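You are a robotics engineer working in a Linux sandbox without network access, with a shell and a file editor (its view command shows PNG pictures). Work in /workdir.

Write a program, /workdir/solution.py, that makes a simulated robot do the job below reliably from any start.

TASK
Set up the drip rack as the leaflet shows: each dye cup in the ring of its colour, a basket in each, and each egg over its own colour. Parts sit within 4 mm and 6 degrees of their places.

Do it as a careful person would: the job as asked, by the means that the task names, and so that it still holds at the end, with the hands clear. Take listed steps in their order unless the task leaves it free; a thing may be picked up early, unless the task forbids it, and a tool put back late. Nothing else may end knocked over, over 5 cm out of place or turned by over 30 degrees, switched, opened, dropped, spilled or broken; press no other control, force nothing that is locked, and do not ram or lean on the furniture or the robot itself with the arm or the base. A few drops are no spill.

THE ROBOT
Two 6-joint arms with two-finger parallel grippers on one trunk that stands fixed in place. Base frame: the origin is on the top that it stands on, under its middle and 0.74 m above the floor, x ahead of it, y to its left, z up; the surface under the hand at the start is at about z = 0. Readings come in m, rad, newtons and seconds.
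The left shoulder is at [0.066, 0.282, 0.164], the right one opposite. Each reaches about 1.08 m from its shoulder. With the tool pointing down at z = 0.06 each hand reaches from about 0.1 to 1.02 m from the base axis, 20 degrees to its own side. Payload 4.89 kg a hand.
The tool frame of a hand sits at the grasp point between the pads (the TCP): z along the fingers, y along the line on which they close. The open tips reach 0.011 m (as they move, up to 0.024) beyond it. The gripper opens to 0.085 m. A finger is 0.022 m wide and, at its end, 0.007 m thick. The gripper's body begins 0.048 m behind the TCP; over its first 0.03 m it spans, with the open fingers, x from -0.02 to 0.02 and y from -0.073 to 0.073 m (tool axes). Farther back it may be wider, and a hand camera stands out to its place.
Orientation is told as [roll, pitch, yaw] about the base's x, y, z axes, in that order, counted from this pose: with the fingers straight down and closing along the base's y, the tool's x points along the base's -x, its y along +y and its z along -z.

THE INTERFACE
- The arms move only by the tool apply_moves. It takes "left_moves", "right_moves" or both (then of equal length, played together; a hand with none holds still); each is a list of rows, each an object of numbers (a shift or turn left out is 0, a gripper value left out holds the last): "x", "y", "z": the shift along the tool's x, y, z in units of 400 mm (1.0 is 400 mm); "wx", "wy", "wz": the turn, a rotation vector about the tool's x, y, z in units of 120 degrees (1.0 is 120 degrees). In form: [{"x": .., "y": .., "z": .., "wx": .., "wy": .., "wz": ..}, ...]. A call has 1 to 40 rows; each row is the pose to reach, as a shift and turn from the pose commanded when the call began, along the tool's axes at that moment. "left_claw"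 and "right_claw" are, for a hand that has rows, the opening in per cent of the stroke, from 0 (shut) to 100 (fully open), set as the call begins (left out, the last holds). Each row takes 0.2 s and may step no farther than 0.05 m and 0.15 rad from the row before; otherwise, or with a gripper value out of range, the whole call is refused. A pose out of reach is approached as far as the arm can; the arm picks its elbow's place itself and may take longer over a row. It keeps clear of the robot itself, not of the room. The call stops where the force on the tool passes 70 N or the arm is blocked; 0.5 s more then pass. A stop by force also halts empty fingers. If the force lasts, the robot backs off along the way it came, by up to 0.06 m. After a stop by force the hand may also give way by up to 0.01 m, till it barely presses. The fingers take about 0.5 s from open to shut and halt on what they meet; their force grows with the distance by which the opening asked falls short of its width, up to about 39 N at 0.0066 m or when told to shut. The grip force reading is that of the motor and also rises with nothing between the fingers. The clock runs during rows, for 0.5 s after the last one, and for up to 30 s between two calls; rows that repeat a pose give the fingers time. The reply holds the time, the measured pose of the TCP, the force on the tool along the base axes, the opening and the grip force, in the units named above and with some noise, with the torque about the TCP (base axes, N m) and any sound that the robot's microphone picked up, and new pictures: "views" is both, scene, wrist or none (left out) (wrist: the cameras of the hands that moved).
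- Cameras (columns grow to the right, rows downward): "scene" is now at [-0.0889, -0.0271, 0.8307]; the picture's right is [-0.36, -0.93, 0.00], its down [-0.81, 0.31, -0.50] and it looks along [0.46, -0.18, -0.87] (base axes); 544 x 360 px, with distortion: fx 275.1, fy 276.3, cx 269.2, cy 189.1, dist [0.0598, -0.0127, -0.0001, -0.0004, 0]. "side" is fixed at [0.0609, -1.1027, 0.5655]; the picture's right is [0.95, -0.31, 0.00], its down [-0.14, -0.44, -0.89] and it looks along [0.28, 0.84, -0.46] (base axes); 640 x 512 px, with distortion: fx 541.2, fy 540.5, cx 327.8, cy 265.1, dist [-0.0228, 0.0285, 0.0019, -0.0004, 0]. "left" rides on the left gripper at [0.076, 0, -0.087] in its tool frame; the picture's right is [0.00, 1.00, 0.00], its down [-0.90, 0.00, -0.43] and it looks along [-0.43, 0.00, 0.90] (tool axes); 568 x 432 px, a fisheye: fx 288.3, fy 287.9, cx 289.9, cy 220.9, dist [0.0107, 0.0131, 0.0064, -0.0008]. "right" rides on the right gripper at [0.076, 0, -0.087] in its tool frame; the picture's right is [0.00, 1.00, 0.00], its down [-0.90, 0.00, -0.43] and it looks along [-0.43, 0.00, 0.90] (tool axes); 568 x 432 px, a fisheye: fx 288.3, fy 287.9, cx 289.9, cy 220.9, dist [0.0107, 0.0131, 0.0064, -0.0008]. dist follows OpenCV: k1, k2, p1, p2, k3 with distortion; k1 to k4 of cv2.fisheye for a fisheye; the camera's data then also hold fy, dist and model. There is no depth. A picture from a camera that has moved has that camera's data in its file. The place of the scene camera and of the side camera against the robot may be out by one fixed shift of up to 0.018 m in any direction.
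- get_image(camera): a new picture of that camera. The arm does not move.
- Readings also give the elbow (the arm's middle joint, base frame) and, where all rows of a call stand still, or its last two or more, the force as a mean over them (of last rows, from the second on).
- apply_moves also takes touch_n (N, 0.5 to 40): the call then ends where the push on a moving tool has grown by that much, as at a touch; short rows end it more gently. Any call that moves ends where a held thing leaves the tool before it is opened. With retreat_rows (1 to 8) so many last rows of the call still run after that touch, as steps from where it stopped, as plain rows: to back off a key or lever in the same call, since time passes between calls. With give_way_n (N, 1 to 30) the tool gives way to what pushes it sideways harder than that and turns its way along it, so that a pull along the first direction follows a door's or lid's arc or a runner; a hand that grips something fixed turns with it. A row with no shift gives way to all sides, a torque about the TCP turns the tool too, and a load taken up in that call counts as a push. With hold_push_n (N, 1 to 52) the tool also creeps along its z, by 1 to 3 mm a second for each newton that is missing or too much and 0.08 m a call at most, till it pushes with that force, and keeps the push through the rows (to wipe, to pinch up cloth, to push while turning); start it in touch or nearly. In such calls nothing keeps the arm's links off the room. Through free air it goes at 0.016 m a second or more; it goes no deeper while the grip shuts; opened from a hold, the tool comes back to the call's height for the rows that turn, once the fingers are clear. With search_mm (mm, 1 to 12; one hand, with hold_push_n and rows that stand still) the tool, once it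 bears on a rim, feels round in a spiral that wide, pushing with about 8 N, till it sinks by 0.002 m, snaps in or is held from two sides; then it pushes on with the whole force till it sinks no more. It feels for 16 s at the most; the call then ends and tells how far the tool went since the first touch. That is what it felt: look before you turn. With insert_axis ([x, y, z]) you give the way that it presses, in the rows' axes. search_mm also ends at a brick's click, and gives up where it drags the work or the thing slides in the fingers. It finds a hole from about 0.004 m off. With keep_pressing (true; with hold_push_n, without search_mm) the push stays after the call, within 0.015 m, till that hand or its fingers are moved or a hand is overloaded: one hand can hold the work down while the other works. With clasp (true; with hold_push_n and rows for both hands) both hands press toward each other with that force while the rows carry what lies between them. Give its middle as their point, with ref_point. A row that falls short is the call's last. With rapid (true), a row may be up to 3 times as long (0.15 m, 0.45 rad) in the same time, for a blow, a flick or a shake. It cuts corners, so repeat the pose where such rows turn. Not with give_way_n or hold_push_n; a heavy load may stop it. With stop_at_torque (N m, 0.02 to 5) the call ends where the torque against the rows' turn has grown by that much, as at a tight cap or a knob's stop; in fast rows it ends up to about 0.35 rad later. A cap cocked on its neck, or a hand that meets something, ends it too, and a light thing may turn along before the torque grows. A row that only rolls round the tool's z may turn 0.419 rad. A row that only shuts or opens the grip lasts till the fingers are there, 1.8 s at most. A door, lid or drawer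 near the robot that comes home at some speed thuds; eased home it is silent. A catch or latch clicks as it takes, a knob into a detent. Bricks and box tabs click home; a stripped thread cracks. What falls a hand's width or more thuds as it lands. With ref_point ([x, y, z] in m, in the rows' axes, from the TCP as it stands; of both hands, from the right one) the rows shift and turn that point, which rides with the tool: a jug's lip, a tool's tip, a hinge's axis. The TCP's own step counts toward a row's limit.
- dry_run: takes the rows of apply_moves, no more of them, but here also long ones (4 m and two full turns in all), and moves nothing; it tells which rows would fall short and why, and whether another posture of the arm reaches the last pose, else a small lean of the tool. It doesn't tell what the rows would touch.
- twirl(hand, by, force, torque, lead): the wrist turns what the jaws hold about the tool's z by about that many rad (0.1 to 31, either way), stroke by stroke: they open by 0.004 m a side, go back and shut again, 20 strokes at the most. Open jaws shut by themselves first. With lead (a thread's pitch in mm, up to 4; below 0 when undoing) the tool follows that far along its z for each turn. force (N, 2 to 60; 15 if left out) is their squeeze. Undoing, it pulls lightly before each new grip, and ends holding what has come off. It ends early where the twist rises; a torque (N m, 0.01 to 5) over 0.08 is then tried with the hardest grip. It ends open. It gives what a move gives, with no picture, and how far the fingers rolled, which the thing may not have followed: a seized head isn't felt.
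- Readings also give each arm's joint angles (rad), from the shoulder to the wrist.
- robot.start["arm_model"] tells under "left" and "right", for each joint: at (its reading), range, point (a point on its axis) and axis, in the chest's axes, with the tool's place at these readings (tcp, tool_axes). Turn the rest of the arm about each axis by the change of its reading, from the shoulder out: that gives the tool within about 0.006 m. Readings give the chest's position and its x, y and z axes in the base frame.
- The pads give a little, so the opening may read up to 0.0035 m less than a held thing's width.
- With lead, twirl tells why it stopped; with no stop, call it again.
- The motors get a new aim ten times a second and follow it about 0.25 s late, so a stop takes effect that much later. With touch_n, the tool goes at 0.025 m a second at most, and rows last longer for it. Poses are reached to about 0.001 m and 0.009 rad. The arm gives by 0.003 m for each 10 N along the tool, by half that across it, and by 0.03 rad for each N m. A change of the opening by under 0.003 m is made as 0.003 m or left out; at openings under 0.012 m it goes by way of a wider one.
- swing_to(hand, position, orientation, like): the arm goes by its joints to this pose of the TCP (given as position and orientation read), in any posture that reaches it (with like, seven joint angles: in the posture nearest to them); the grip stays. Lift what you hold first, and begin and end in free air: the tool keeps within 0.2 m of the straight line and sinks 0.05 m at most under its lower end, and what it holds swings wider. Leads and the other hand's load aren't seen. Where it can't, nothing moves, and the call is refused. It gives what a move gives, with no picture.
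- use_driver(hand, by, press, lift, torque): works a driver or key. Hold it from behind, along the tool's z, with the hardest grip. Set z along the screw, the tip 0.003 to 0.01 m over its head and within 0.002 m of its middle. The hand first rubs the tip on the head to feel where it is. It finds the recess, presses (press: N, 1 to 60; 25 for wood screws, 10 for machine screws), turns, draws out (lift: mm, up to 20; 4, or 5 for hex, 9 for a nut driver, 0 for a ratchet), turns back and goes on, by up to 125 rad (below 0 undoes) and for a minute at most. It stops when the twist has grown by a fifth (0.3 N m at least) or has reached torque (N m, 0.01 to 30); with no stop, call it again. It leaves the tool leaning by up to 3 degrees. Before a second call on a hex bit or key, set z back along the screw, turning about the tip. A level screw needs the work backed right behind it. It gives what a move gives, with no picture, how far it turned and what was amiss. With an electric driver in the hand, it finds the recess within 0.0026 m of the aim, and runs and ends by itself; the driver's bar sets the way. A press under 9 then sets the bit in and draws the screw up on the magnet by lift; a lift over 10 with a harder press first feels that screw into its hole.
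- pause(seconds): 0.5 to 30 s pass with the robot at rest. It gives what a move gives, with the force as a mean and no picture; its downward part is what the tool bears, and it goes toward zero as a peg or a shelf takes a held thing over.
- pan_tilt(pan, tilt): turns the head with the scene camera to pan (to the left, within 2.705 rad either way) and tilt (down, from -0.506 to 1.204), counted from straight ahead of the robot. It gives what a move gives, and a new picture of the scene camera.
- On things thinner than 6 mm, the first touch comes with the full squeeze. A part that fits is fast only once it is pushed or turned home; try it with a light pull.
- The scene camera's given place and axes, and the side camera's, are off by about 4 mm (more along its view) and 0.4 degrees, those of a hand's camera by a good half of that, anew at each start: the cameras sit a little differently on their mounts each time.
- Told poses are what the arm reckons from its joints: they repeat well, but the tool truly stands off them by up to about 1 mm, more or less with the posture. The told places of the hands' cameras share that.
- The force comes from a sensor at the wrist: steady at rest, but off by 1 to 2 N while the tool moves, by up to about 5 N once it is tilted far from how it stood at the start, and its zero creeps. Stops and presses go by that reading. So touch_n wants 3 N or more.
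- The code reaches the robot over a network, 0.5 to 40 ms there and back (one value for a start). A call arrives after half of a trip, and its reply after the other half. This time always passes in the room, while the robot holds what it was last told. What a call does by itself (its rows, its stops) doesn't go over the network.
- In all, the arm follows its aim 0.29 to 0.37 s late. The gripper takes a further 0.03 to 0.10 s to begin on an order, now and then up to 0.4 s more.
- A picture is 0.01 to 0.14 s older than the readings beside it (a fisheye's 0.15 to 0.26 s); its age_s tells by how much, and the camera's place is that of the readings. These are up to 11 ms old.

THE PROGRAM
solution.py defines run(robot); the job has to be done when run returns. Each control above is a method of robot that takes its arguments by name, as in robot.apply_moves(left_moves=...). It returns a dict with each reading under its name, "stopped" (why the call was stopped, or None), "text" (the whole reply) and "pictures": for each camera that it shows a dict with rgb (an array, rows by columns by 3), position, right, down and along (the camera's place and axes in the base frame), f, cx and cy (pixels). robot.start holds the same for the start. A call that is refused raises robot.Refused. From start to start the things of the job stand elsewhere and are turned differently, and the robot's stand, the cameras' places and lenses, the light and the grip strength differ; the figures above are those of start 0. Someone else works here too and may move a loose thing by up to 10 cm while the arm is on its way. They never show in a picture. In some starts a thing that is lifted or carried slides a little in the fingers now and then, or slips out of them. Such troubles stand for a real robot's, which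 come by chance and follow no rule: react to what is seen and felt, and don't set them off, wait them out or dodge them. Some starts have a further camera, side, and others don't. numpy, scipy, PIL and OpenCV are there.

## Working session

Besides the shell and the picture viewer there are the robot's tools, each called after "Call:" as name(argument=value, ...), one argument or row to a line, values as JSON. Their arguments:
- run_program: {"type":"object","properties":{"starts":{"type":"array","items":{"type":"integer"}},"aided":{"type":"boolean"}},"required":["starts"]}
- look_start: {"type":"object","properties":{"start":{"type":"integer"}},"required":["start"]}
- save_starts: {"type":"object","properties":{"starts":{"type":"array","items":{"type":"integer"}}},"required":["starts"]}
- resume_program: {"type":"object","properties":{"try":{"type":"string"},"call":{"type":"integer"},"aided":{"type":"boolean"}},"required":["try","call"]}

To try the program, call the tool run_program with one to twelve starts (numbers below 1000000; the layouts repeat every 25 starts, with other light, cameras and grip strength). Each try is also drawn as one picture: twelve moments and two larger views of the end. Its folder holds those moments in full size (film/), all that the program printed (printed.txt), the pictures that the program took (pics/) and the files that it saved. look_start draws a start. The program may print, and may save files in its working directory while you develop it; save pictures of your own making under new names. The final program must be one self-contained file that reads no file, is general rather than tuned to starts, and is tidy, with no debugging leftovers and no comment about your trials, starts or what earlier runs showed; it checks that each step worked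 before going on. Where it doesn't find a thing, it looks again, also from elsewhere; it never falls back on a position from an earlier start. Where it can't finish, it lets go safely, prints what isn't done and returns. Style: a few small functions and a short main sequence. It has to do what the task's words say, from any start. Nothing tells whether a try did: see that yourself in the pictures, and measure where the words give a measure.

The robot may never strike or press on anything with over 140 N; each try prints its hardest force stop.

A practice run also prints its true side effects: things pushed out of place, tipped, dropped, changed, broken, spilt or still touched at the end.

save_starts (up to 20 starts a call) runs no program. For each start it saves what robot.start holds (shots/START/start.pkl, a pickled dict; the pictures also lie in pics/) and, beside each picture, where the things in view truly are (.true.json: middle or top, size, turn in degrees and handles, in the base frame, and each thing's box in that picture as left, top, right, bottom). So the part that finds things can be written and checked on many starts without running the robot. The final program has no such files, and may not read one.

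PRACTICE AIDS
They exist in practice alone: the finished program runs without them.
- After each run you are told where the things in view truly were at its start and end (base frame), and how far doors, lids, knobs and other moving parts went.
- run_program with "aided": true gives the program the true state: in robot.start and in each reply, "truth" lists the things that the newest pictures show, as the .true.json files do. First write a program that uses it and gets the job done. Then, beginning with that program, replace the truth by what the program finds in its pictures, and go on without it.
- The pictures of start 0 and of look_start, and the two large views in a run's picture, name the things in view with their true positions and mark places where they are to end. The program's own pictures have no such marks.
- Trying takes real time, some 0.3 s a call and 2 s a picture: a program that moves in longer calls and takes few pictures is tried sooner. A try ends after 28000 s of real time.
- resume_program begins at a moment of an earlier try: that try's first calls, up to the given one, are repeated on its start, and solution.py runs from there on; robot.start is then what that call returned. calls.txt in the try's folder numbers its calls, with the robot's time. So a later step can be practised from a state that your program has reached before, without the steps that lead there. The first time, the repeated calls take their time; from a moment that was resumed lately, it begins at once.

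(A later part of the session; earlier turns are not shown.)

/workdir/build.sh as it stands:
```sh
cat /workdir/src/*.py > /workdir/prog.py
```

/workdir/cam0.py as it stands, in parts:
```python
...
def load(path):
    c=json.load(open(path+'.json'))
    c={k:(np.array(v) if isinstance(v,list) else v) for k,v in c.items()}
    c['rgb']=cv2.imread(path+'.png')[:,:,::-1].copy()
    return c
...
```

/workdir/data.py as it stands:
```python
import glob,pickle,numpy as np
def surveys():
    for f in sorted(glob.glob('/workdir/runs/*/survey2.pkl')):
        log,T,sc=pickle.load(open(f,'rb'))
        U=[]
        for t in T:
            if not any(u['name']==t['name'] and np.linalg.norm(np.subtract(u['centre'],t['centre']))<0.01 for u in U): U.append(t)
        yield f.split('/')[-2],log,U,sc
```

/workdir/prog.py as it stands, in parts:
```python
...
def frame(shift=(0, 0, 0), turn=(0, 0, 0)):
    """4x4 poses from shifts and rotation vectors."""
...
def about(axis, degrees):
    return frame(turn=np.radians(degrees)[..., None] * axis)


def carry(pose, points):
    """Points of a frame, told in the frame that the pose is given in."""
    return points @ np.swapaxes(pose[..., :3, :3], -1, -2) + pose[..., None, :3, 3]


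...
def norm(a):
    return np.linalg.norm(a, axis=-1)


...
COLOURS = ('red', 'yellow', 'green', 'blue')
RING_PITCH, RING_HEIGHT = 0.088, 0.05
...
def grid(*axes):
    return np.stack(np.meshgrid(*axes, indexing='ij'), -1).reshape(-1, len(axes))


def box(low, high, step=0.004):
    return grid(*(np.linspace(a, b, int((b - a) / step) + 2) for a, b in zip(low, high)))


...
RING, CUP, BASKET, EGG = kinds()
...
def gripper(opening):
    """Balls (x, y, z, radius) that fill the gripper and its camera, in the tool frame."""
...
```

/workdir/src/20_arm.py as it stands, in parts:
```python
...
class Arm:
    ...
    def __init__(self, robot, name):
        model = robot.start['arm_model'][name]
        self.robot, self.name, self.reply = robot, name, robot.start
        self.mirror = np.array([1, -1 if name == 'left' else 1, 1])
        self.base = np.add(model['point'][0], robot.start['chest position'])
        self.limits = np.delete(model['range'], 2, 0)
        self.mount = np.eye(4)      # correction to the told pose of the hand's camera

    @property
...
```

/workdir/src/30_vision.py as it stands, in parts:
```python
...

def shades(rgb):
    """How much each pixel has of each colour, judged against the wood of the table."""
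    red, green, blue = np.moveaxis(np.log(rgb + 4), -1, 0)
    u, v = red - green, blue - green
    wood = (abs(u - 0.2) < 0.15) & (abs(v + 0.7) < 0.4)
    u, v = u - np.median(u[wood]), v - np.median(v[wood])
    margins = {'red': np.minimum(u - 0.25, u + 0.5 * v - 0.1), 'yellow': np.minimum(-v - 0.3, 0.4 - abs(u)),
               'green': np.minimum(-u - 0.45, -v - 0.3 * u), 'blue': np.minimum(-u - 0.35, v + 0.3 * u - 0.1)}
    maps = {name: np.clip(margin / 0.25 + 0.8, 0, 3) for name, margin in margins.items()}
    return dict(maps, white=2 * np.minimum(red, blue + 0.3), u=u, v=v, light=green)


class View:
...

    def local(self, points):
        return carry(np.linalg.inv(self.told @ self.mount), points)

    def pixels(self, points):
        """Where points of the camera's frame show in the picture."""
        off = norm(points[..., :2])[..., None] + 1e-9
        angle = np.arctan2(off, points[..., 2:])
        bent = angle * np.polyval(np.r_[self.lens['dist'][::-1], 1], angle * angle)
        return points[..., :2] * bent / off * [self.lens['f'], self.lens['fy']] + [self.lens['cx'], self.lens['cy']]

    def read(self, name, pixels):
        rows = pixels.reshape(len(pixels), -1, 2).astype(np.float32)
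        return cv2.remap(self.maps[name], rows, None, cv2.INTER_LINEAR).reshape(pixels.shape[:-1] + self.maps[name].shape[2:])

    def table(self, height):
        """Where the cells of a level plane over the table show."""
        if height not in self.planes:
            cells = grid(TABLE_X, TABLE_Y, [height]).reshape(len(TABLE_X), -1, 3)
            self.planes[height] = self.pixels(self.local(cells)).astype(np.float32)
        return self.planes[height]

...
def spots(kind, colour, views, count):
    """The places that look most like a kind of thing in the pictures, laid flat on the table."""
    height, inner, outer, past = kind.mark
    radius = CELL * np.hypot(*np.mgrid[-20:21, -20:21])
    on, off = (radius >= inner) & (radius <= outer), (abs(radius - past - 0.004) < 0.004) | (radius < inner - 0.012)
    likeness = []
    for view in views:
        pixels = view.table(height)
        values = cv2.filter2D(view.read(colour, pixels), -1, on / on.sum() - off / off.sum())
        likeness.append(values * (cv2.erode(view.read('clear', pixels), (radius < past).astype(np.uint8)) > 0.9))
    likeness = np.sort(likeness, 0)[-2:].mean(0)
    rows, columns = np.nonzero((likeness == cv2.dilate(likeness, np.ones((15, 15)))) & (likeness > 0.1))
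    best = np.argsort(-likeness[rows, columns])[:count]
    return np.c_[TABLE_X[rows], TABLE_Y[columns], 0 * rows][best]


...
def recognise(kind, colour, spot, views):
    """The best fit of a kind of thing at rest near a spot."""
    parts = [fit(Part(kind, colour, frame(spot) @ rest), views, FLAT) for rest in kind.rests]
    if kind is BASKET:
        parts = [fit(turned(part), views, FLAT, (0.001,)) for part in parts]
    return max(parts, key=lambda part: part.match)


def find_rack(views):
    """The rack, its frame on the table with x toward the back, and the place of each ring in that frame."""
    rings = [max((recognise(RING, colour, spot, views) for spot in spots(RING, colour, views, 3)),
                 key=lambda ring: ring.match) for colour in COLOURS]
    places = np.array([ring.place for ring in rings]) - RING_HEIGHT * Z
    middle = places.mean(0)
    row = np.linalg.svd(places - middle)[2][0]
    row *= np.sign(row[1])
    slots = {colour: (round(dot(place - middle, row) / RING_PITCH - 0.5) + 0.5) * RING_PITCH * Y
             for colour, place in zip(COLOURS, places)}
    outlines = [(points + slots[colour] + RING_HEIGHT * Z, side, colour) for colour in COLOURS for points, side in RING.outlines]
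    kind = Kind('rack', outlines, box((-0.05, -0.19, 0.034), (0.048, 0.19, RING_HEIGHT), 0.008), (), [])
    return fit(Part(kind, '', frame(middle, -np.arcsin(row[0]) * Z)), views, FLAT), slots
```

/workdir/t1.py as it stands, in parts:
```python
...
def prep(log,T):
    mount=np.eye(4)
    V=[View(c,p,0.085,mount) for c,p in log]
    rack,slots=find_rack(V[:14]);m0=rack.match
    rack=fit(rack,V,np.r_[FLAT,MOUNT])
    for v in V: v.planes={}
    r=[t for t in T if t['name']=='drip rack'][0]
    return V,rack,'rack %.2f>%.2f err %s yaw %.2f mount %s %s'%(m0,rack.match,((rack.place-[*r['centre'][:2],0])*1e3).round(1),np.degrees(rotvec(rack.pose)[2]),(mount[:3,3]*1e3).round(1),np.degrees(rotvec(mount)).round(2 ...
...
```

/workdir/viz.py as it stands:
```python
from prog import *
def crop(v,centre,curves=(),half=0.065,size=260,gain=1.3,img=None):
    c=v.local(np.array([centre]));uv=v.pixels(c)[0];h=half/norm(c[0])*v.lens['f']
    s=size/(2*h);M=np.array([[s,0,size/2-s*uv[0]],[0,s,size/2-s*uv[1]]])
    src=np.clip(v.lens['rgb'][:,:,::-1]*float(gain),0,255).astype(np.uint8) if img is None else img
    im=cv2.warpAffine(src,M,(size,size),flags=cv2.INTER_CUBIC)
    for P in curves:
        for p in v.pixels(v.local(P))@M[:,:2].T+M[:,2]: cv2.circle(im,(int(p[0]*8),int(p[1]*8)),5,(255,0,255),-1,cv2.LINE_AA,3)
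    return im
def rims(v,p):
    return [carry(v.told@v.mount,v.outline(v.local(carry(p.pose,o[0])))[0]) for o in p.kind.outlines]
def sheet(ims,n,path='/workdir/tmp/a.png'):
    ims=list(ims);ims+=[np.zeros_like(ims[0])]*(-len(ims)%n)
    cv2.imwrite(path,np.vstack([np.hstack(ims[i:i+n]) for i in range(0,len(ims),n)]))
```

View /workdir/tmp/a.png

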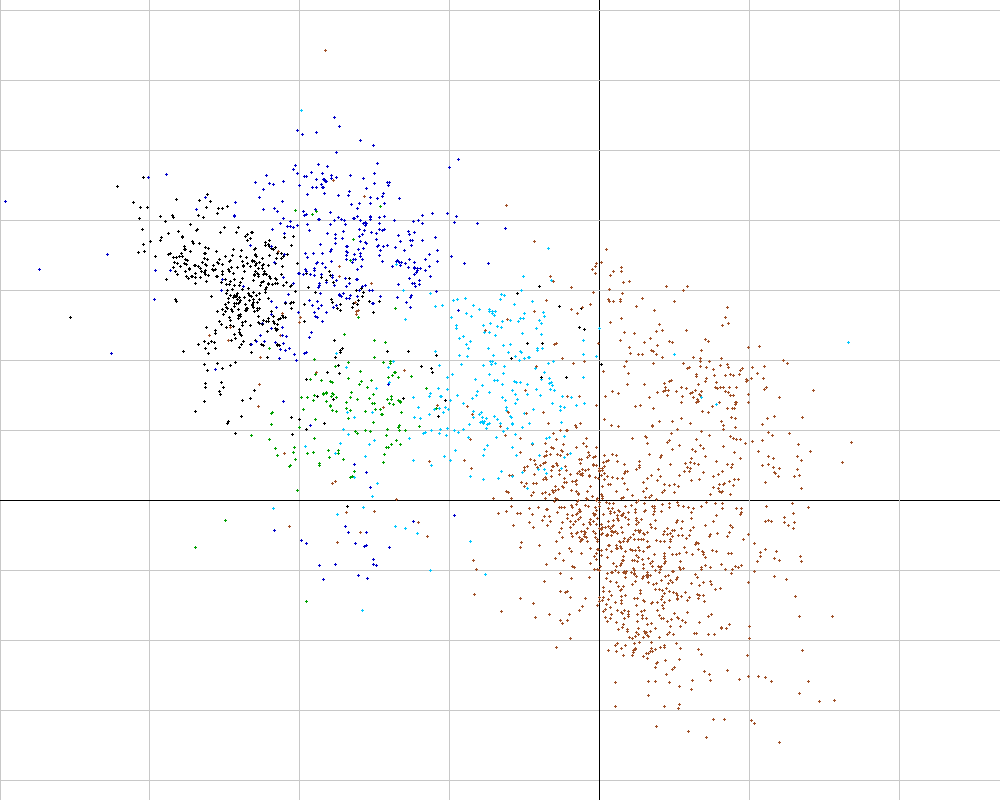

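```bash
cd /workdir; python - <<'E'
s=open('/workdir/src/30_vision.py').read()
s=s.replace('''    return dict(maps, white=2 * np.minimum(red, blue + 0.3), u=u, v=v, light=green)
''','''    usual = cv2.medianBlur((40 * green[::4, ::4]).astype(np.uint8), 31).repeat(4, 0).repeat(4, 1)[:len(u), :u.shape[1]] / 40
    plain = (cv2.morphologyEx(green, cv2.MORPH_GRADIENT, np.ones((3, 3))) < 0.2) & (green < usual + 0.22)
    bare = plain & (cv2.blur(u - 0.3 * v, (3, 3)) > -0.055) & (u < 0.25) & (v > -0.45)
    return dict(maps, white=2 * np.minimum(red, blue + 0.3), bare=cv2.erode(bare.astype(np.float32), np.ones((3, 3))))
''').replace('"""How much each pixel has of each colour, judged against the wood of the table."""','"""How much each pixel has of each colour, judged against the wood of the table, and where that is bare."""')
s+='''def opinions(view, parts):
    """Where a picture shows bare table (1), a strange thing (-1), or a known part or nothing (0)."""
    votes = (2 * view.maps['bare'] - 1) * view.maps['clear']
    for part in parts:
        points = view.local(carry(part.pose, part.kind.skin))
        points = points[points[:, 2] > 0.3 * norm(points)]
        if len(points):
            hull = cv2.convexHull(view.pixels(points).astype(np.int32))
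            cv2.polylines(cv2.fillConvexPoly(votes, hull, 0), [hull], True, 0, 9)
    return votes


class Room:
    """The space left by the wall and by whatever else stands on the table: where bare table shows through."""
    VOXEL, TALLEST = 0.006, 0.275
    CORNER, SIZE = np.array([-0.03, -1.25, 0.003]), (140, 300, 70)

    def __init__(self, views, parts, base):
        for view in views:
            view.maps['votes'] = opinions(view, parts)
        cells = self.CORNER + self.VOXEL * grid(*map(np.arange, self.SIZE[:2]), [0])
        blocked = np.zeros((len(cells), self.SIZE[2]), bool)
        left = np.nonzero(norm(cells[:, :2] - base[:2]) > 0.1)[0]
        for layer in range(int(self.TALLEST / self.VOXEL)):
            votes = np.array([view.read('votes', view.pixels(view.local(cells[left] + layer * self.VOXEL * Z))) for view in views])
            bare, strange = (votes > 0.5).sum(0), (votes < -0.5).sum(0)
            if layer == 0:
                far_edge = np.percentile(cells[left][bare > 2 * strange + 1, 0], 99.5)
            left = left[strange > 4 * bare] if layer == 0 else left[strange >= 4 * bare]
            blocked[left, layer] = True
        blocked[cells[:, 0] > far_edge] = True
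        blocked = blocked.reshape(self.SIZE)
        self.far_edge = far_edge
        self.space = self.VOXEL * (ndimage.distance_transform_edt(~blocked) - ndimage.distance_transform_edt(blocked))

    def clearance(self, points):
        """Distance of points to the nearest such thing; below zero inside it."""
        return ndimage.map_coordinates(self.space, np.moveaxis(points - self.CORNER, -1, 0) / self.VOXEL, order=1, mode='nearest')


'''
s=s.replace('''        rows = pixels.reshape(len(pixels), -1, 2).astype(np.float32)
        return cv2.remap(self.maps[name], rows, None, cv2.INTER_LINEAR).reshape(pixels.shape[:-1] + self.maps[name].shape[2:])
''','''        count, image = pixels.size // 2, self.maps[name]
        rows = np.resize(pixels.astype(np.float32), (count // 256 + 1, 256, 2))
        values = cv2.remap(image, rows, None, cv2.INTER_LINEAR).reshape(-1, *image.shape[2:])
        return values[:count].reshape(pixels.shape[:-1] + image.shape[2:])
''')
s=s.replace("box((-0.05, -0.19, 0.034), (0.048, 0.19, RING_HEIGHT), 0.008)","box((-0.048, -0.19, 0.002), (0.048, 0.19, RING_HEIGHT), 0.008)")
s=s.replace('''def find_rack(''','''def find(kind, colour, views, known, count=1):
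    """Up to so many things of a kind that the pictures show apart from the known ones."""
    found = []
    tried = [recognise(kind, colour, spot, views) for spot in spots(kind, colour, views, count + 3)]
    for part in sorted(tried, key=lambda part: -part.match):
        if part.match > 0.45 and all(norm(part.place - other.place) > 0.035 for other in known + found):
            found.append(part)
    return found[:count]


def find_rack(''')
s=s.replace("cv2.filter2D(view.read(colour, pixels), -1,","cv2.filter2D(view.read(colour, pixels).clip(max=2 if colour in COLOURS else None), -1,")
open('/workdir/src/30_vision.py','w').write(s)
E
sh build.sh; cat > t7.py <<'E'
from t1 import *;from viz import *
def hmap(room,T):
    h=(room.space<0).sum(2)*room.VOXEL
    im=cv2.applyColorMap(np.clip(np.sqrt(h/0.3)*255,0,255).astype(np.uint8),cv2.COLORMAP_JET);im[h==0]=255
    im=cv2.resize(im,None,fx=2.5,fy=2.5,interpolation=cv2.INTER_NEAREST)
    for t in T:
        c=np.array(t['centre']);s=np.array(t['size']);yaw=[v for k,v in t.items() if 'yaw' in k or 'turn' in k][0]
        P=carry(frame(c)@about(Z,yaw),np.array([[-1,-1,0],[1,-1,0],[1,1,0],[-1,1,0]])*s/2)
        px=((P-room.CORNER)/room.VOXEL+0.5)[:,[1,0]]*2.5
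        cv2.polylines(im,[(px*8).astype(np.int32)],True,(0,0,0),1,cv2.LINE_AA,3)
    return im[::-1,::-1]
if __name__=='__main__':
  ims=[]
  for name,log,T,sc in surveys():
    if name[-3:] not in sys.argv[1:]: continue
    V,rack,msg=prep(log,T);P=[];t0=time.time()
    for K in (CUP,EGG):
        for c in COLOURS: P+=find(K,c,V,P)
    P+=find(BASKET,'white',V,P,4);t1=time.time()
    room=Room(V,P+[rack],np.array([.06,-.42]));print(name,len(P),t1-t0,time.time()-t1,room.far_edge)
    ims.append(hmap(room,T))
  sheet(ims,2)
E
python t7.py 540 661 688 400 620 649
```

```text
009_start400 12 17.87968897819519 2.8960182666778564 0.702
009_start540 12 17.70232391357422 2.8244106769561768 0.654
009_start620 11 18.34556531906128 3.363513231277466 0.702
009_start649 12 16.995973587036133 3.204108715057373 0.642
009_start661 12 18.554951429367065 2.830117702484131 0.696
009_start688 12 17.60390591621399 2.1960248947143555 0.708
```

View /workdir/tmp/a.png

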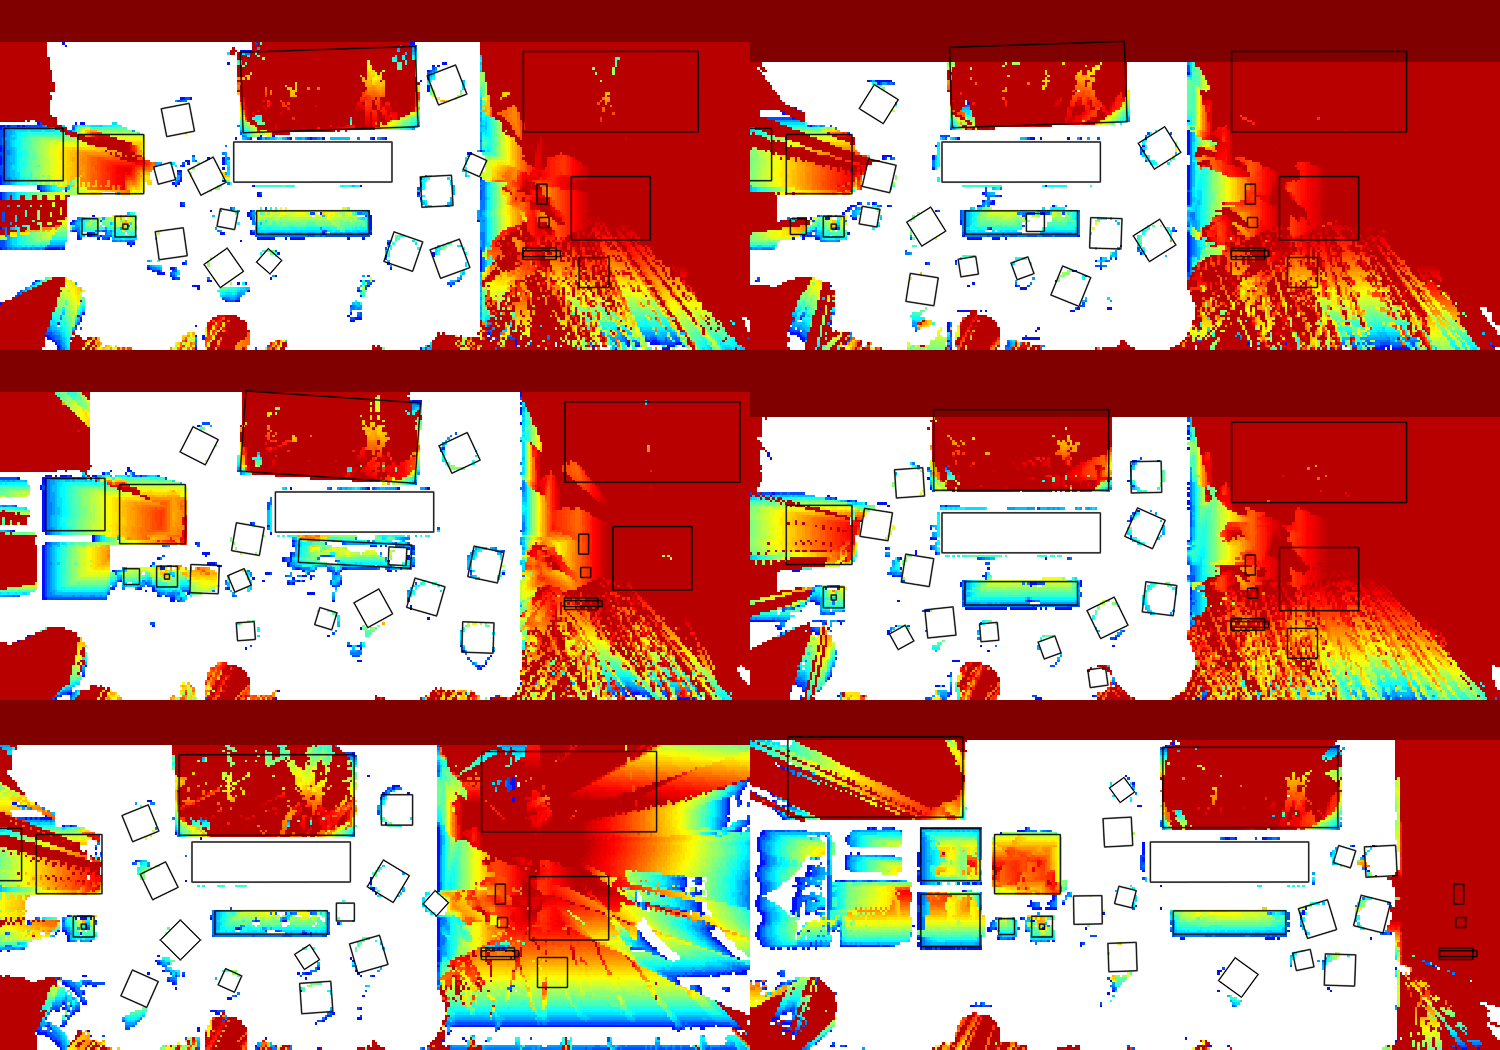

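```bash
cd /workdir; cat > t8.py <<'E'
from t1 import *;from viz import *
for name,log,T,sc in surveys():
    if name[-3:]!='620': continue
    V,rack,msg=prep(log,T)
    print(spots(CUP,'yellow',V,10).round(3))
    p=recognise(CUP,'yellow',np.array([.256,.055,0]),V);print(p.match,p.place)
    sheet([im for i in (0,1,12,13) for im in (V[i].lens['rgb'][:300,:,::-1],cv2.cvtColor((V[i].maps['yellow'][:300]*85).astype(np.uint8),cv2.COLOR_GRAY2BGR))],2)
for name,log,T,sc in surveys():
    out=[]
    for c,p in log:
        l=np.log(cv2.blur(c['rgb'].astype(np.float32),(3,3))+4);u,v=l[...,0]-l[...,1],l[...,2]-l[...,1];w=(abs(u-.2)<.15)&(abs(v+.7)<.4)
        out.append('%d/%d(%d)'%(100*np.median(u[w]),-100*np.median(v[w]),100*w.mean()))
    if name[-3:] in('620','661','400'): print(name,*out)
E
python t8.py
```

```text
[[ 0.251  0.089  0.   ]
 [ 0.257 -0.067  0.   ]
 [-0.04  -0.586  0.   ]
 [-0.043 -0.136  0.   ]
 [-0.1   -0.634  0.   ]
 [-0.04  -0.328  0.   ]
 [-0.043 -0.253  0.   ]
 [-0.1    0.035  0.   ]
 [-0.1   -0.073  0.   ]
 [ 0.41  -0.505  0.   ]]
0.8393111648926933 [0.25472646 0.05463993 0.03750011]
009_start400 18/56(45) 15/60(47) 13/69(38) 11/74(31) 10/77(26) 11/81(18) 20/88(4) 17/83(8) 16/81(15) 13/77(25) 12/74(38) 12/67(39) 14/61(46) 19/55(48) 11/70(48) 12/68(50) 12/70(41) 12/74(45)
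009_start620 19/49(35) 16/52(40) 14/60(36) 11/68(31) 11/74(28) 11/76(28) 12/79(15) 16/80(12) 15/78(24) 13/76(35) 12/71(41) 13/56(37) 16/52(45) 20/48(45) 11/67(45) 11/64(48) 11/63(36) 11/68(40)
009_start661 20/50(54) 19/60(45) 16/67(45) 15/70(47) 15/73(43) 11/71(25) 8/60(18) 11/70(16) 12/73(20) 19/74(27) 18/74(39) 17/68(51) 17/61(49) 18/56(57) 16/68(63) 17/64(66) 16/67(50) 17/68(51)
```

View /workdir/tmp/a.png

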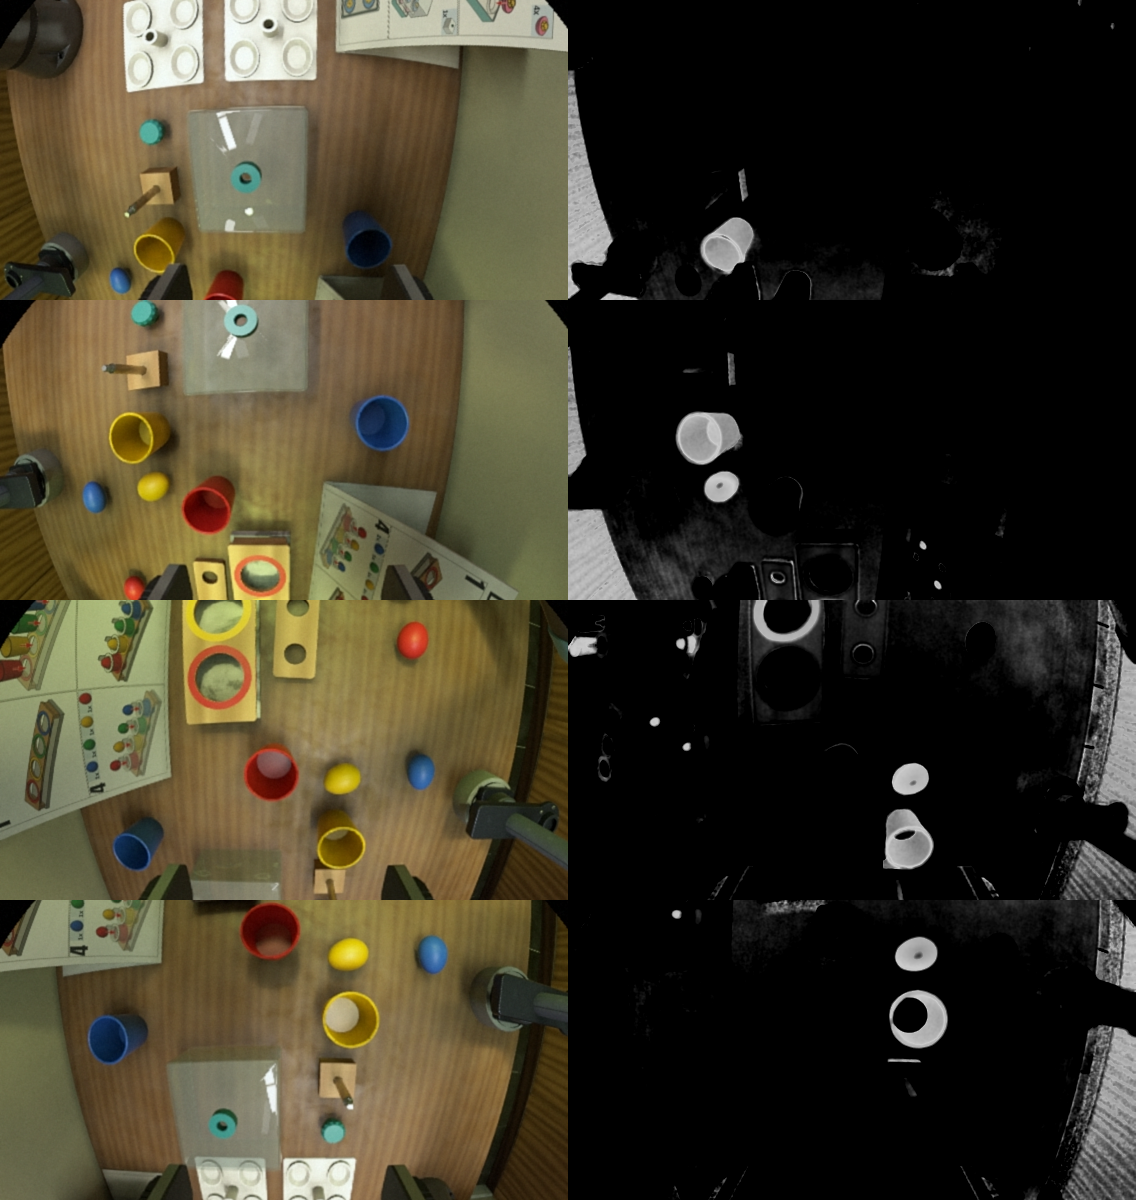

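```bash
cd /workdir; grep -n -i -E "pole|def |spheres|caps" kin0.py | head -20; python - <<'E'
import pickle,numpy as np
s=pickle.load(open('/workdir/shots/0/start.pkl','rb'))
print(np.round(s['arm_model']['right']['range'],2).tolist())
E
grep -rn -i "pole" runs/004_start0/*.py runs/003_start0/*.py m*.py base0.py 2>/dev/null | head -5; ls runs/004_start0
```

```text
6:def dot(a,b): return (a*b).sum(-1)
7:def mir(side,p,R):
9:def ik(side,p,R):
21:def fk(side,q):
28:    caps=[(b-0.164*Z,b+0.02*Z,0.06),(b+0.038*et,b+0.158*et,0.06),(b+0.138*et,el+0.138*et,0.05),(el+0.027*et,el+0.147*et,0.055),(el+0.007*et,w1+0.007*et,0.038),(w1-0.013*et,w2,0.04),(w2-0.01*n,w3+0.01*n,0.04),(w3-0.02*z,w3+0.1*z,0.04)]
31:    return p,R,[(a*m,b*m,r) for a,b,r in caps]
32:def joints(last,h): return np.delete(np.array(last[h+'_joint angles']),2)
[[-2.97, 2.97], [-1.66, 1.95], [0.0, 0.0], [0.03, 2.86], [-1.15, 4.76], [-2.97, 2.97], [-3.05, 3.05]]
m3.py:17:        D[i,'pole']=np.min([segd(caps[i][0]*t+caps[i][1]*(1-t),np.array([-.1,0,0]),np.array([-.1,0,.85])) for t in np.linspace(0,1,12)],0)-caps[i][2]-.03
calls.txt
dry.pkl
film
film.png
pics
printed.txt
solution.py
```

```bash
cd /workdir; python - <<'E'
s=open('/workdir/src/30_vision.py').read()
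a=s.index('def shades(');b=s.index('    def local(')
s=s[:a]+'''class Camera:
    """What is learnt about the hand's camera: how it sits on its mount, and how it shows the table's wood."""

    def __init__(self):
        self.mount, self.wood = np.eye(4), (0.15, -0.65)

    def shades(self, rgb):
        """How much each pixel has of each colour, and where it may show the bare table."""
        red, green, blue = np.moveaxis(np.log(rgb + 4), -1, 0)
        u, v = red - green, blue - green
        wood = (abs(u - 0.2) < 0.15) & (abs(v + 0.7) < 0.4)
        if wood.mean() > 0.3:
            self.wood = np.median(u[wood]), np.median(v[wood])
        u, v = u - self.wood[0], v - self.wood[1]
        margins = {'red': np.minimum(u - 0.25, u + 0.5 * v - 0.1), 'yellow': np.minimum(-v - 0.3, 0.4 - abs(u)),
                   'green': np.minimum(-u - 0.45, -v - 0.3 * u), 'blue': np.minimum(-u - 0.35, v + 0.3 * u - 0.1)}
        maps = {name: np.clip(margin / 0.25 + 0.8, 0, 3) for name, margin in margins.items()}
        square = np.ones((3, 3))
        plain = cv2.morphologyEx(green, cv2.MORPH_GRADIENT, square) < 0.2
        wood = plain & (cv2.blur(u - 0.3 * v, (3, 3)) > -0.055) & (u < 0.25) & (v > -0.45)
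        usual = cv2.resize(ndimage.median_filter(green[::8, ::8], 15), green.shape[::-1])
        return dict(maps, white=2 * np.minimum(red, blue + 0.3), wood=cv2.erode(np.float32(wood), square),
                    bare=cv2.erode(np.float32(wood & (green < usual + 0.22)), square))


class View:
    """A picture from the hand's camera."""

    def __init__(self, camera, picture, tool, opening):
        self.lens, self.mount, self.told, self.planes = picture, camera.mount, np.eye(4), {}
        self.told[:3] = np.transpose([picture[key] for key in ('right', 'down', 'along', 'position')])
        rgb = cv2.GaussianBlur(picture['rgb'].astype(np.float32), (0, 0), 0.7)
        clear = cv2.erode(np.float32(cv2.blur(rgb.max(-1), (3, 3)) > 4), np.ones((7, 7)), borderValue=0)
        balls = gripper(opening)[:-2]
        for centre, radius in zip(self.local(carry(tool, balls[:, :3])), balls[:, 3]):
            size = picture['f'] * radius / norm(centre) + 3
            cv2.circle(clear, self.pixels(centre).astype(int).tolist(), int(size), 0, -1)
        self.maps = dict(camera.shades(rgb), rgb=rgb, clear=clear)

'''+s[b:]
a=s.index('    likeness = []');b=s.index('    rows, columns')
s=s[:a]+'''    total, shown = 0, 1
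    for view in views:
        pixels = view.table(height)
        shade = view.read(colour, pixels).clip(max=2 if colour in COLOURS else None)
        whole = cv2.erode(view.read('clear', pixels), np.uint8(radius < past)) > 0.9
        total, shown = total + whole * cv2.filter2D(shade, -1, on / on.sum() - off / off.sum()), shown + whole
    likeness = total / shown
'''+s[b:]
a=s.index('def opinions(');s=s[:a]
s+='''def unknown(view, parts):
    """Where a picture shows something other than the gripper and the known parts."""
    mask = view.maps['clear'].copy()
    for part in parts:
        points = view.local(carry(part.pose, part.kind.skin))
        points = points[points[:, 2] > 0.3 * norm(points)]
        if len(points):
            hull = cv2.convexHull(view.pixels(points).astype(np.int32))
            cv2.polylines(cv2.fillConvexPoly(mask, hull, 0), [hull], True, 0, 9)
    return mask


class Room:
    """The space left by the wall and by whatever else stands on the table: where the table shows through."""
    VOXEL, TALLEST = 0.006, 0.275
    CORNER, SIZE = np.array([-0.03, -1.25, 0.003]), (140, 300, 70)

    def __init__(self, views, parts, base):
        for view in views:
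            view.maps['unknown'] = unknown(view, parts)
        cells = self.CORNER + self.VOXEL * grid(*map(np.arange, self.SIZE[:2]), [0])
        bare, strange = self.votes(views, 'bare', cells)
        covered = (strange > 4 * bare) & (norm(cells[:, :2] - base[:2]) > 0.12)
        covered = ndimage.binary_opening(covered.reshape(self.SIZE[:2]), np.ones((4, 4))).ravel()
        blocked = np.zeros((len(cells), self.SIZE[2]), bool)
        blocked[covered, :2] = True
        for layer in range(2, int(self.TALLEST / self.VOXEL)):
            wood, strange = self.votes(views, 'wood', cells[covered] + layer * self.VOXEL * Z)
            blocked[covered, layer] = covered[covered] = strange >= 3 * wood
        blocked = blocked.reshape(self.SIZE)
        table = (bare > 0).reshape(self.SIZE[:2]).sum(1) > 20
        blocked[np.nonzero(table)[0].max() + 1:] = True
        self.space = self.VOXEL * (ndimage.distance_transform_edt(~blocked) - ndimage.distance_transform_edt(blocked))

    @staticmethod
    def votes(views, name, points):
        """How many pictures show the table at each point, and how many something strange."""
        table = strange = 0
        for view in views:
            pixels = view.pixels(view.local(points))
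            counts, wood = view.read('unknown', pixels) > 0.9, view.read(name, pixels) > 0.5
            table, strange = table + (counts & wood), strange + (counts & ~wood)
        return table, strange

    def clearance(self, points):
        """Distance of points to the nearest such thing; below zero inside it."""
        index = np.moveaxis(points - self.CORNER, -1, 0) / self.VOXEL
        return ndimage.map_coordinates(self.space, index, order=1, mode='nearest') - self.VOXEL / 2


'''
s=s.replace("blocked[covered, layer] = covered[covered] = strange >= 3 * wood","covered[covered] = strange >= 3 * wood\n            blocked[:, layer] = covered")
open('/workdir/src/30_vision.py','w').write(s)
t=open('/workdir/t1.py').read()
t=t.replace("""    mount=np.eye(4)
    V=[View(c,p,0.085,mount) for c,p in log]""","""    cam=Camera();mount=cam.mount
    V=[View(cam,c,p,0.085) for c,p in log]""")
open('/workdir/t1.py','w').write(t)
t=open('/workdir/t7.py').read().replace(",room.far_edge",",room.CORNER[0]+room.VOXEL*np.nonzero(room.space[:,0,-1]<0)[0][0]").replace("    ims.append(hmap","    pickle.dump((room,[(p.kind.name,p.colour,p.pose) for p in P],rack.pose,T),open('tmp/room%s.pkl'%name[-3:],'wb'))\n    ims.append(hmap").replace("sheet(ims,2)","sheet(ims,2,'tmp/h%s.png'%sys.argv[1])")
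open('/workdir/t7.py','w').write(t)
s=open('/workdir/src/20_arm.py').read().replace("        self.mount = np.eye(4)      # correction to the told pose of the hand's camera\n","")
open('/workdir/src/20_arm.py','w').write(s)
E
sh build.sh; python t7.py 540 661 688 400 620 649 > tmp/o1 2>&1 & python t7.py 426 452 479 508 566 594 > tmp/o2 2>&1; wait; cat tmp/o1 tmp/o2
```

```text
009_start400 12 17.599300384521484 2.8211233615875244 0.786
Traceback (most recent call last):
  File "/workdir/t7.py", line 20, in <module>
    room=Room(V,P+[rack],np.array([.06,-.42]));print(name,len(P),t1-t0,time.time()-t1,room.CORNER[0]+room.VOXEL*np.nonzero(room.space[:,0,-1]<0)[0][0])
                                                                                                                ~~~~~~~~~~~~~~~~~~~~~~~~~~~~~~~~~~~^^^
IndexError: index 0 is out of bounds for axis 0 with size 0
Traceback (most recent call last):
  File "/workdir/t7.py", line 20, in <module>
    room=Room(V,P+[rack],np.array([.06,-.42]));print(name,len(P),t1-t0,time.time()-t1,room.CORNER[0]+room.VOXEL*np.nonzero(room.space[:,0,-1]<0)[0][0])
                                                                                                                ~~~~~~~~~~~~~~~~~~~~~~~~~~~~~~~~~~~^^^
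IndexError: index 0 is out of bounds for axis 0 with size 0
```

View /workdir/tmp/h540.png

```text
The path /workdir/tmp/h540.png does not exist. Please provide a valid path.
```

```bash
cd /workdir; cat > t9.py <<'E'
from t1 import *
for name,log,T,sc in surveys():
    cam=Camera();V=[View(cam,c,p,0.085) for c,p in log]
    for v in V: v.maps['unknown']=v.maps['clear']
    cells=Room.CORNER+Room.VOXEL*grid(*map(np.arange,Room.SIZE[:2]),[0])
    b,s=Room.votes(V,'bare',cells)
    rack=[t for t in T if t['name']=='drip rack'][0]['centre']
    print(name[-3:],rack[0],((b>s)&(b>1)).reshape(140,300).sum(1)[108:132])
print((Room.CORNER[0]+Room.VOXEL*np.arange(108,132)).round(3))
E
python t9.py
```

```text
400 0.417 [50 53 56 56 62 60 62 61 70 71 70 71 69 64 64 67 52  0  0  0  0  0  0  0]
426 0.367 [32 32 33 41 45 49 48 50 35  0  0  0  0  0  0  0  0  0  0  0  0  0  0  0]
452 0.417 [31 31 30 30 35 32 34 35 35 35 35 35 34 34 36 22 15  0  0  0  0  0  0  0]
479 0.417 [16 15 16 22 32 40 41 43 43 44 43 43 53 50 45 49 45  0  0  0  1  0  0  0]
508 0.417 [47 53 53 52 48 52 52 57 58 58 63 70 71 72 73 79 73  9  0  0  0  0  0  0]
540 0.417 [22 25 26 30 35 37 39 38 38 41 43 44 46 46 44 42  4  0  0  0  0  0  0  0]
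566 0.417 [26 26 21 21 26 32 35 33 35 35 35 38 32 32 30  8  0  0  0  0  0  0  0  0]
594 0.417 [15 17 20 29 39 37 37 38 39 36 36 39 41 43 46 41 38  0  0  0  0  0  0  0]
620 0.417 [51 53 53 52 55 55 54 55 55 55 63 68 68 68 69 70 58  0  0  0  0  0  0  0]
649 0.367 [43 49 55 51 51 46 47 45 35  0  0  0  0  0  0  0  0  0  0  0  0  0  0  0]
661 0.417 [21 29 35 41 48 47 42 40 40 40 38 40 39 40 38 26  2  0  0  0  0  0  0  0]
688 0.417 [62 63 66 73 71 68 68 68 71 70 70 71 64 70 71 67 19  0  0  0  0  0  0  0]
[0.618 0.624 0.63  0.636 0.642 0.648 0.654 0.66  0.666 0.672 0.678 0.684
 0.69  0.696 0.702 0.708 0.714 0.72  0.726 0.732 0.738 0.744 0.75  0.756]
```

```bash
cd /workdir; python - <<'E'
s=open('/workdir/src/30_vision.py').read()
s=s.replace('''        covered = (strange > 4 * bare) &''','''        table = (bare > np.maximum(strange, 1)).reshape(self.SIZE[:2]).sum(1) > 5
        covered = (strange > 4 * bare) &''').replace("        table = (bare > 0).reshape(self.SIZE[:2]).sum(1) > 20\n","")
open('/workdir/src/30_vision.py','w').write(s)
E
sh build.sh; python t7.py 540 661 688 400 620 649 > tmp/o1 2>&1 & python t7.py 426 452 479 508 566 594 > tmp/o2 2>&1; wait; cat tmp/o1 tmp/o2
```

```text
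009_start400 12 16.624850034713745 2.476261854171753 0.72
009_start540 12 15.246656656265259 2.650160312652588 0.72
009_start620 12 15.624674081802368 2.332329034805298 0.72
009_start649 12 16.06657910346985 2.634791374206543 0.672
009_start661 12 15.945720911026001 2.2037861347198486 0.72
009_start688 12 16.40067410469055 1.9930856227874756 0.72
009_start426 12 15.758930683135986 2.5185036659240723 0.672
009_start452 12 14.880117893218994 2.5436201095581055 0.72
009_start479 12 13.983251094818115 2.0100319385528564 0.72
009_start508 12 16.639034748077393 2.0727081298828125 0.72
009_start566 12 15.420397281646729 2.1985061168670654 0.72
009_start594 12 16.189005374908447 2.7819156646728516 0.72
```

View /workdir/tmp/h540.png

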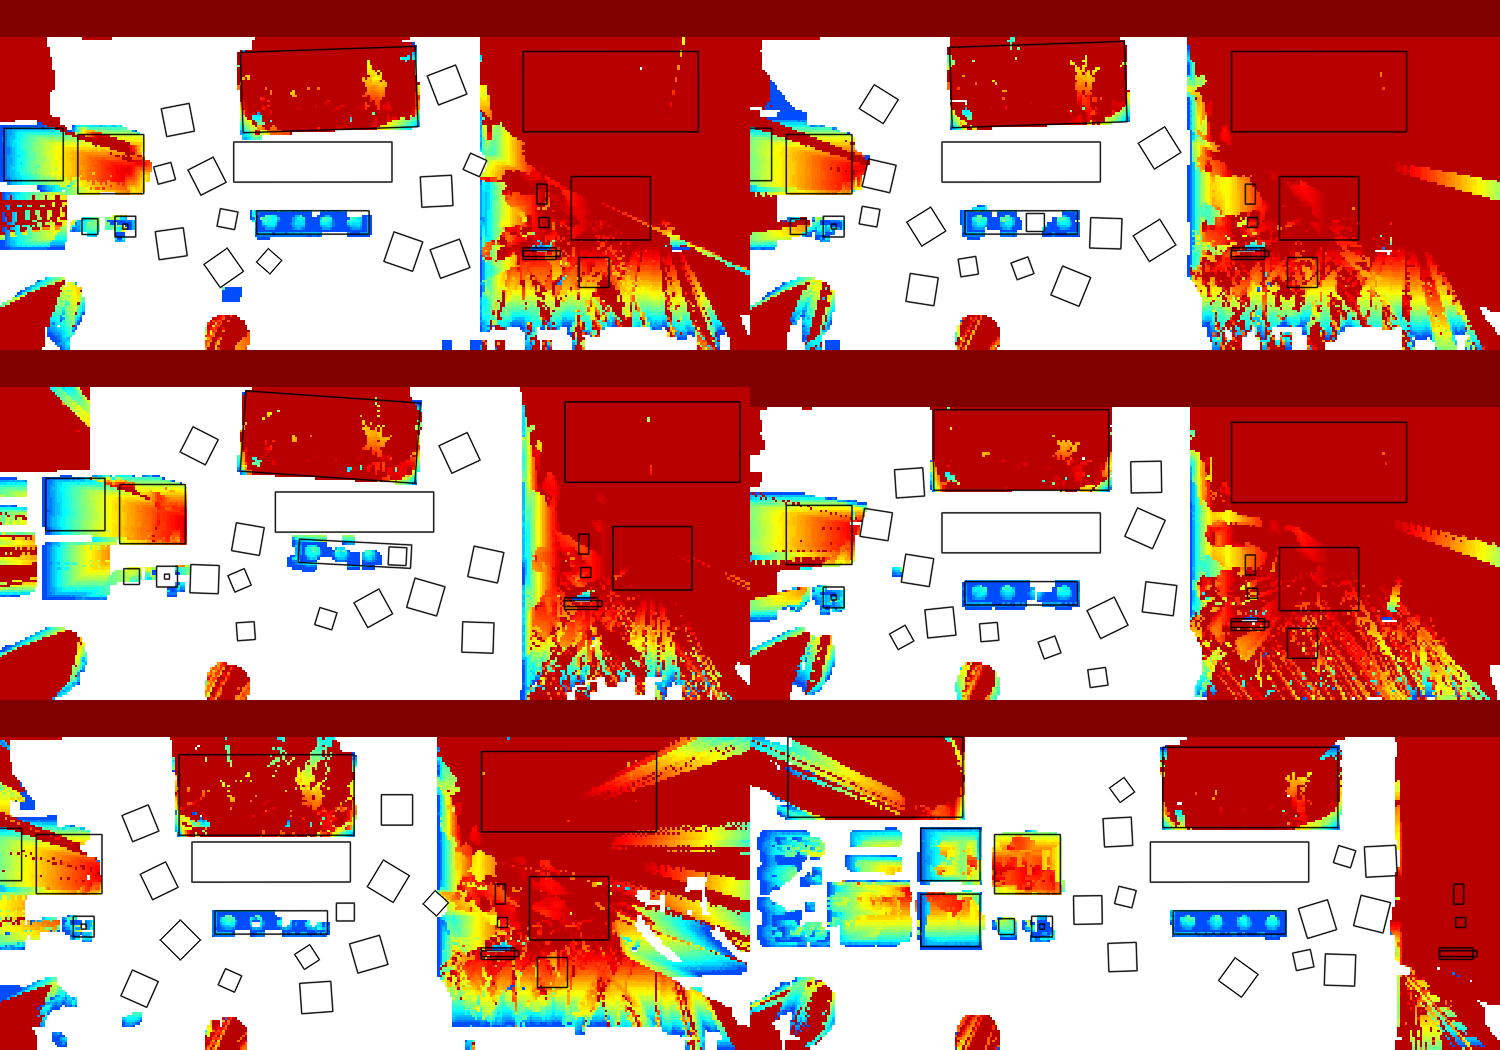

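```bash
cd /workdir; cat > t9.py <<'E'
from t1 import *;from viz import *
ims=[]
for name,log,T,sc in surveys():
    if name[-3:] not in ('400','661','620','688','649','508'): continue
    V,rack,msg=prep(log,T)
    for v in V: v.maps['unknown']=v.maps['clear']
    P=rack.place+[-.155,.45,0]+np.arange(0.003,.14,.012)[:,None]*Z
    b,s=Room.votes(V,'wood',P)
    print(name[-3:],' '.join('%d/%d'%(x,y) for x,y in zip(b,s)))
    if name[-3:] in('661','620','688'):
        c=rack.place+[-.08,.45,.05]
        near=sorted([v for v in V if v.read('clear',v.pixels(v.local(c[None])))[0]>.9],key=lambda v:norm(v.local(c[None])[0]))[:3]
        for v in near: ims+=[crop(v,c,half=.17),crop(v,c,half=.17,img=cv2.cvtColor(((v.maps['wood']+v.maps['bare'])*127).astype(np.uint8),cv2.COLOR_GRAY2BGR))]
sheet(ims,6)
E
python t9.py
```

```text
400 3/2 1/3 0/4 1/3 2/2 1/3 2/2 2/1 2/1 0/3 0/3 0/3
508 4/6 2/7 1/7 4/3 3/4 3/4 3/4 3/4 3/4 0/7 0/7 0/6
620 2/4 1/5 0/6 2/4 2/3 2/3 3/2 2/3 1/4 0/5 0/5 0/5
649 2/3 2/2 0/4 1/2 1/2 2/1 2/1 2/1 1/2 0/3 0/3 0/2
661 1/3 2/2 0/4 1/2 1/2 1/2 3/0 2/1 1/2 0/3 0/3 1/1
688 4/6 2/8 1/7 4/3 4/4 2/6 3/5 3/5 2/5 0/7 0/7 2/4
```

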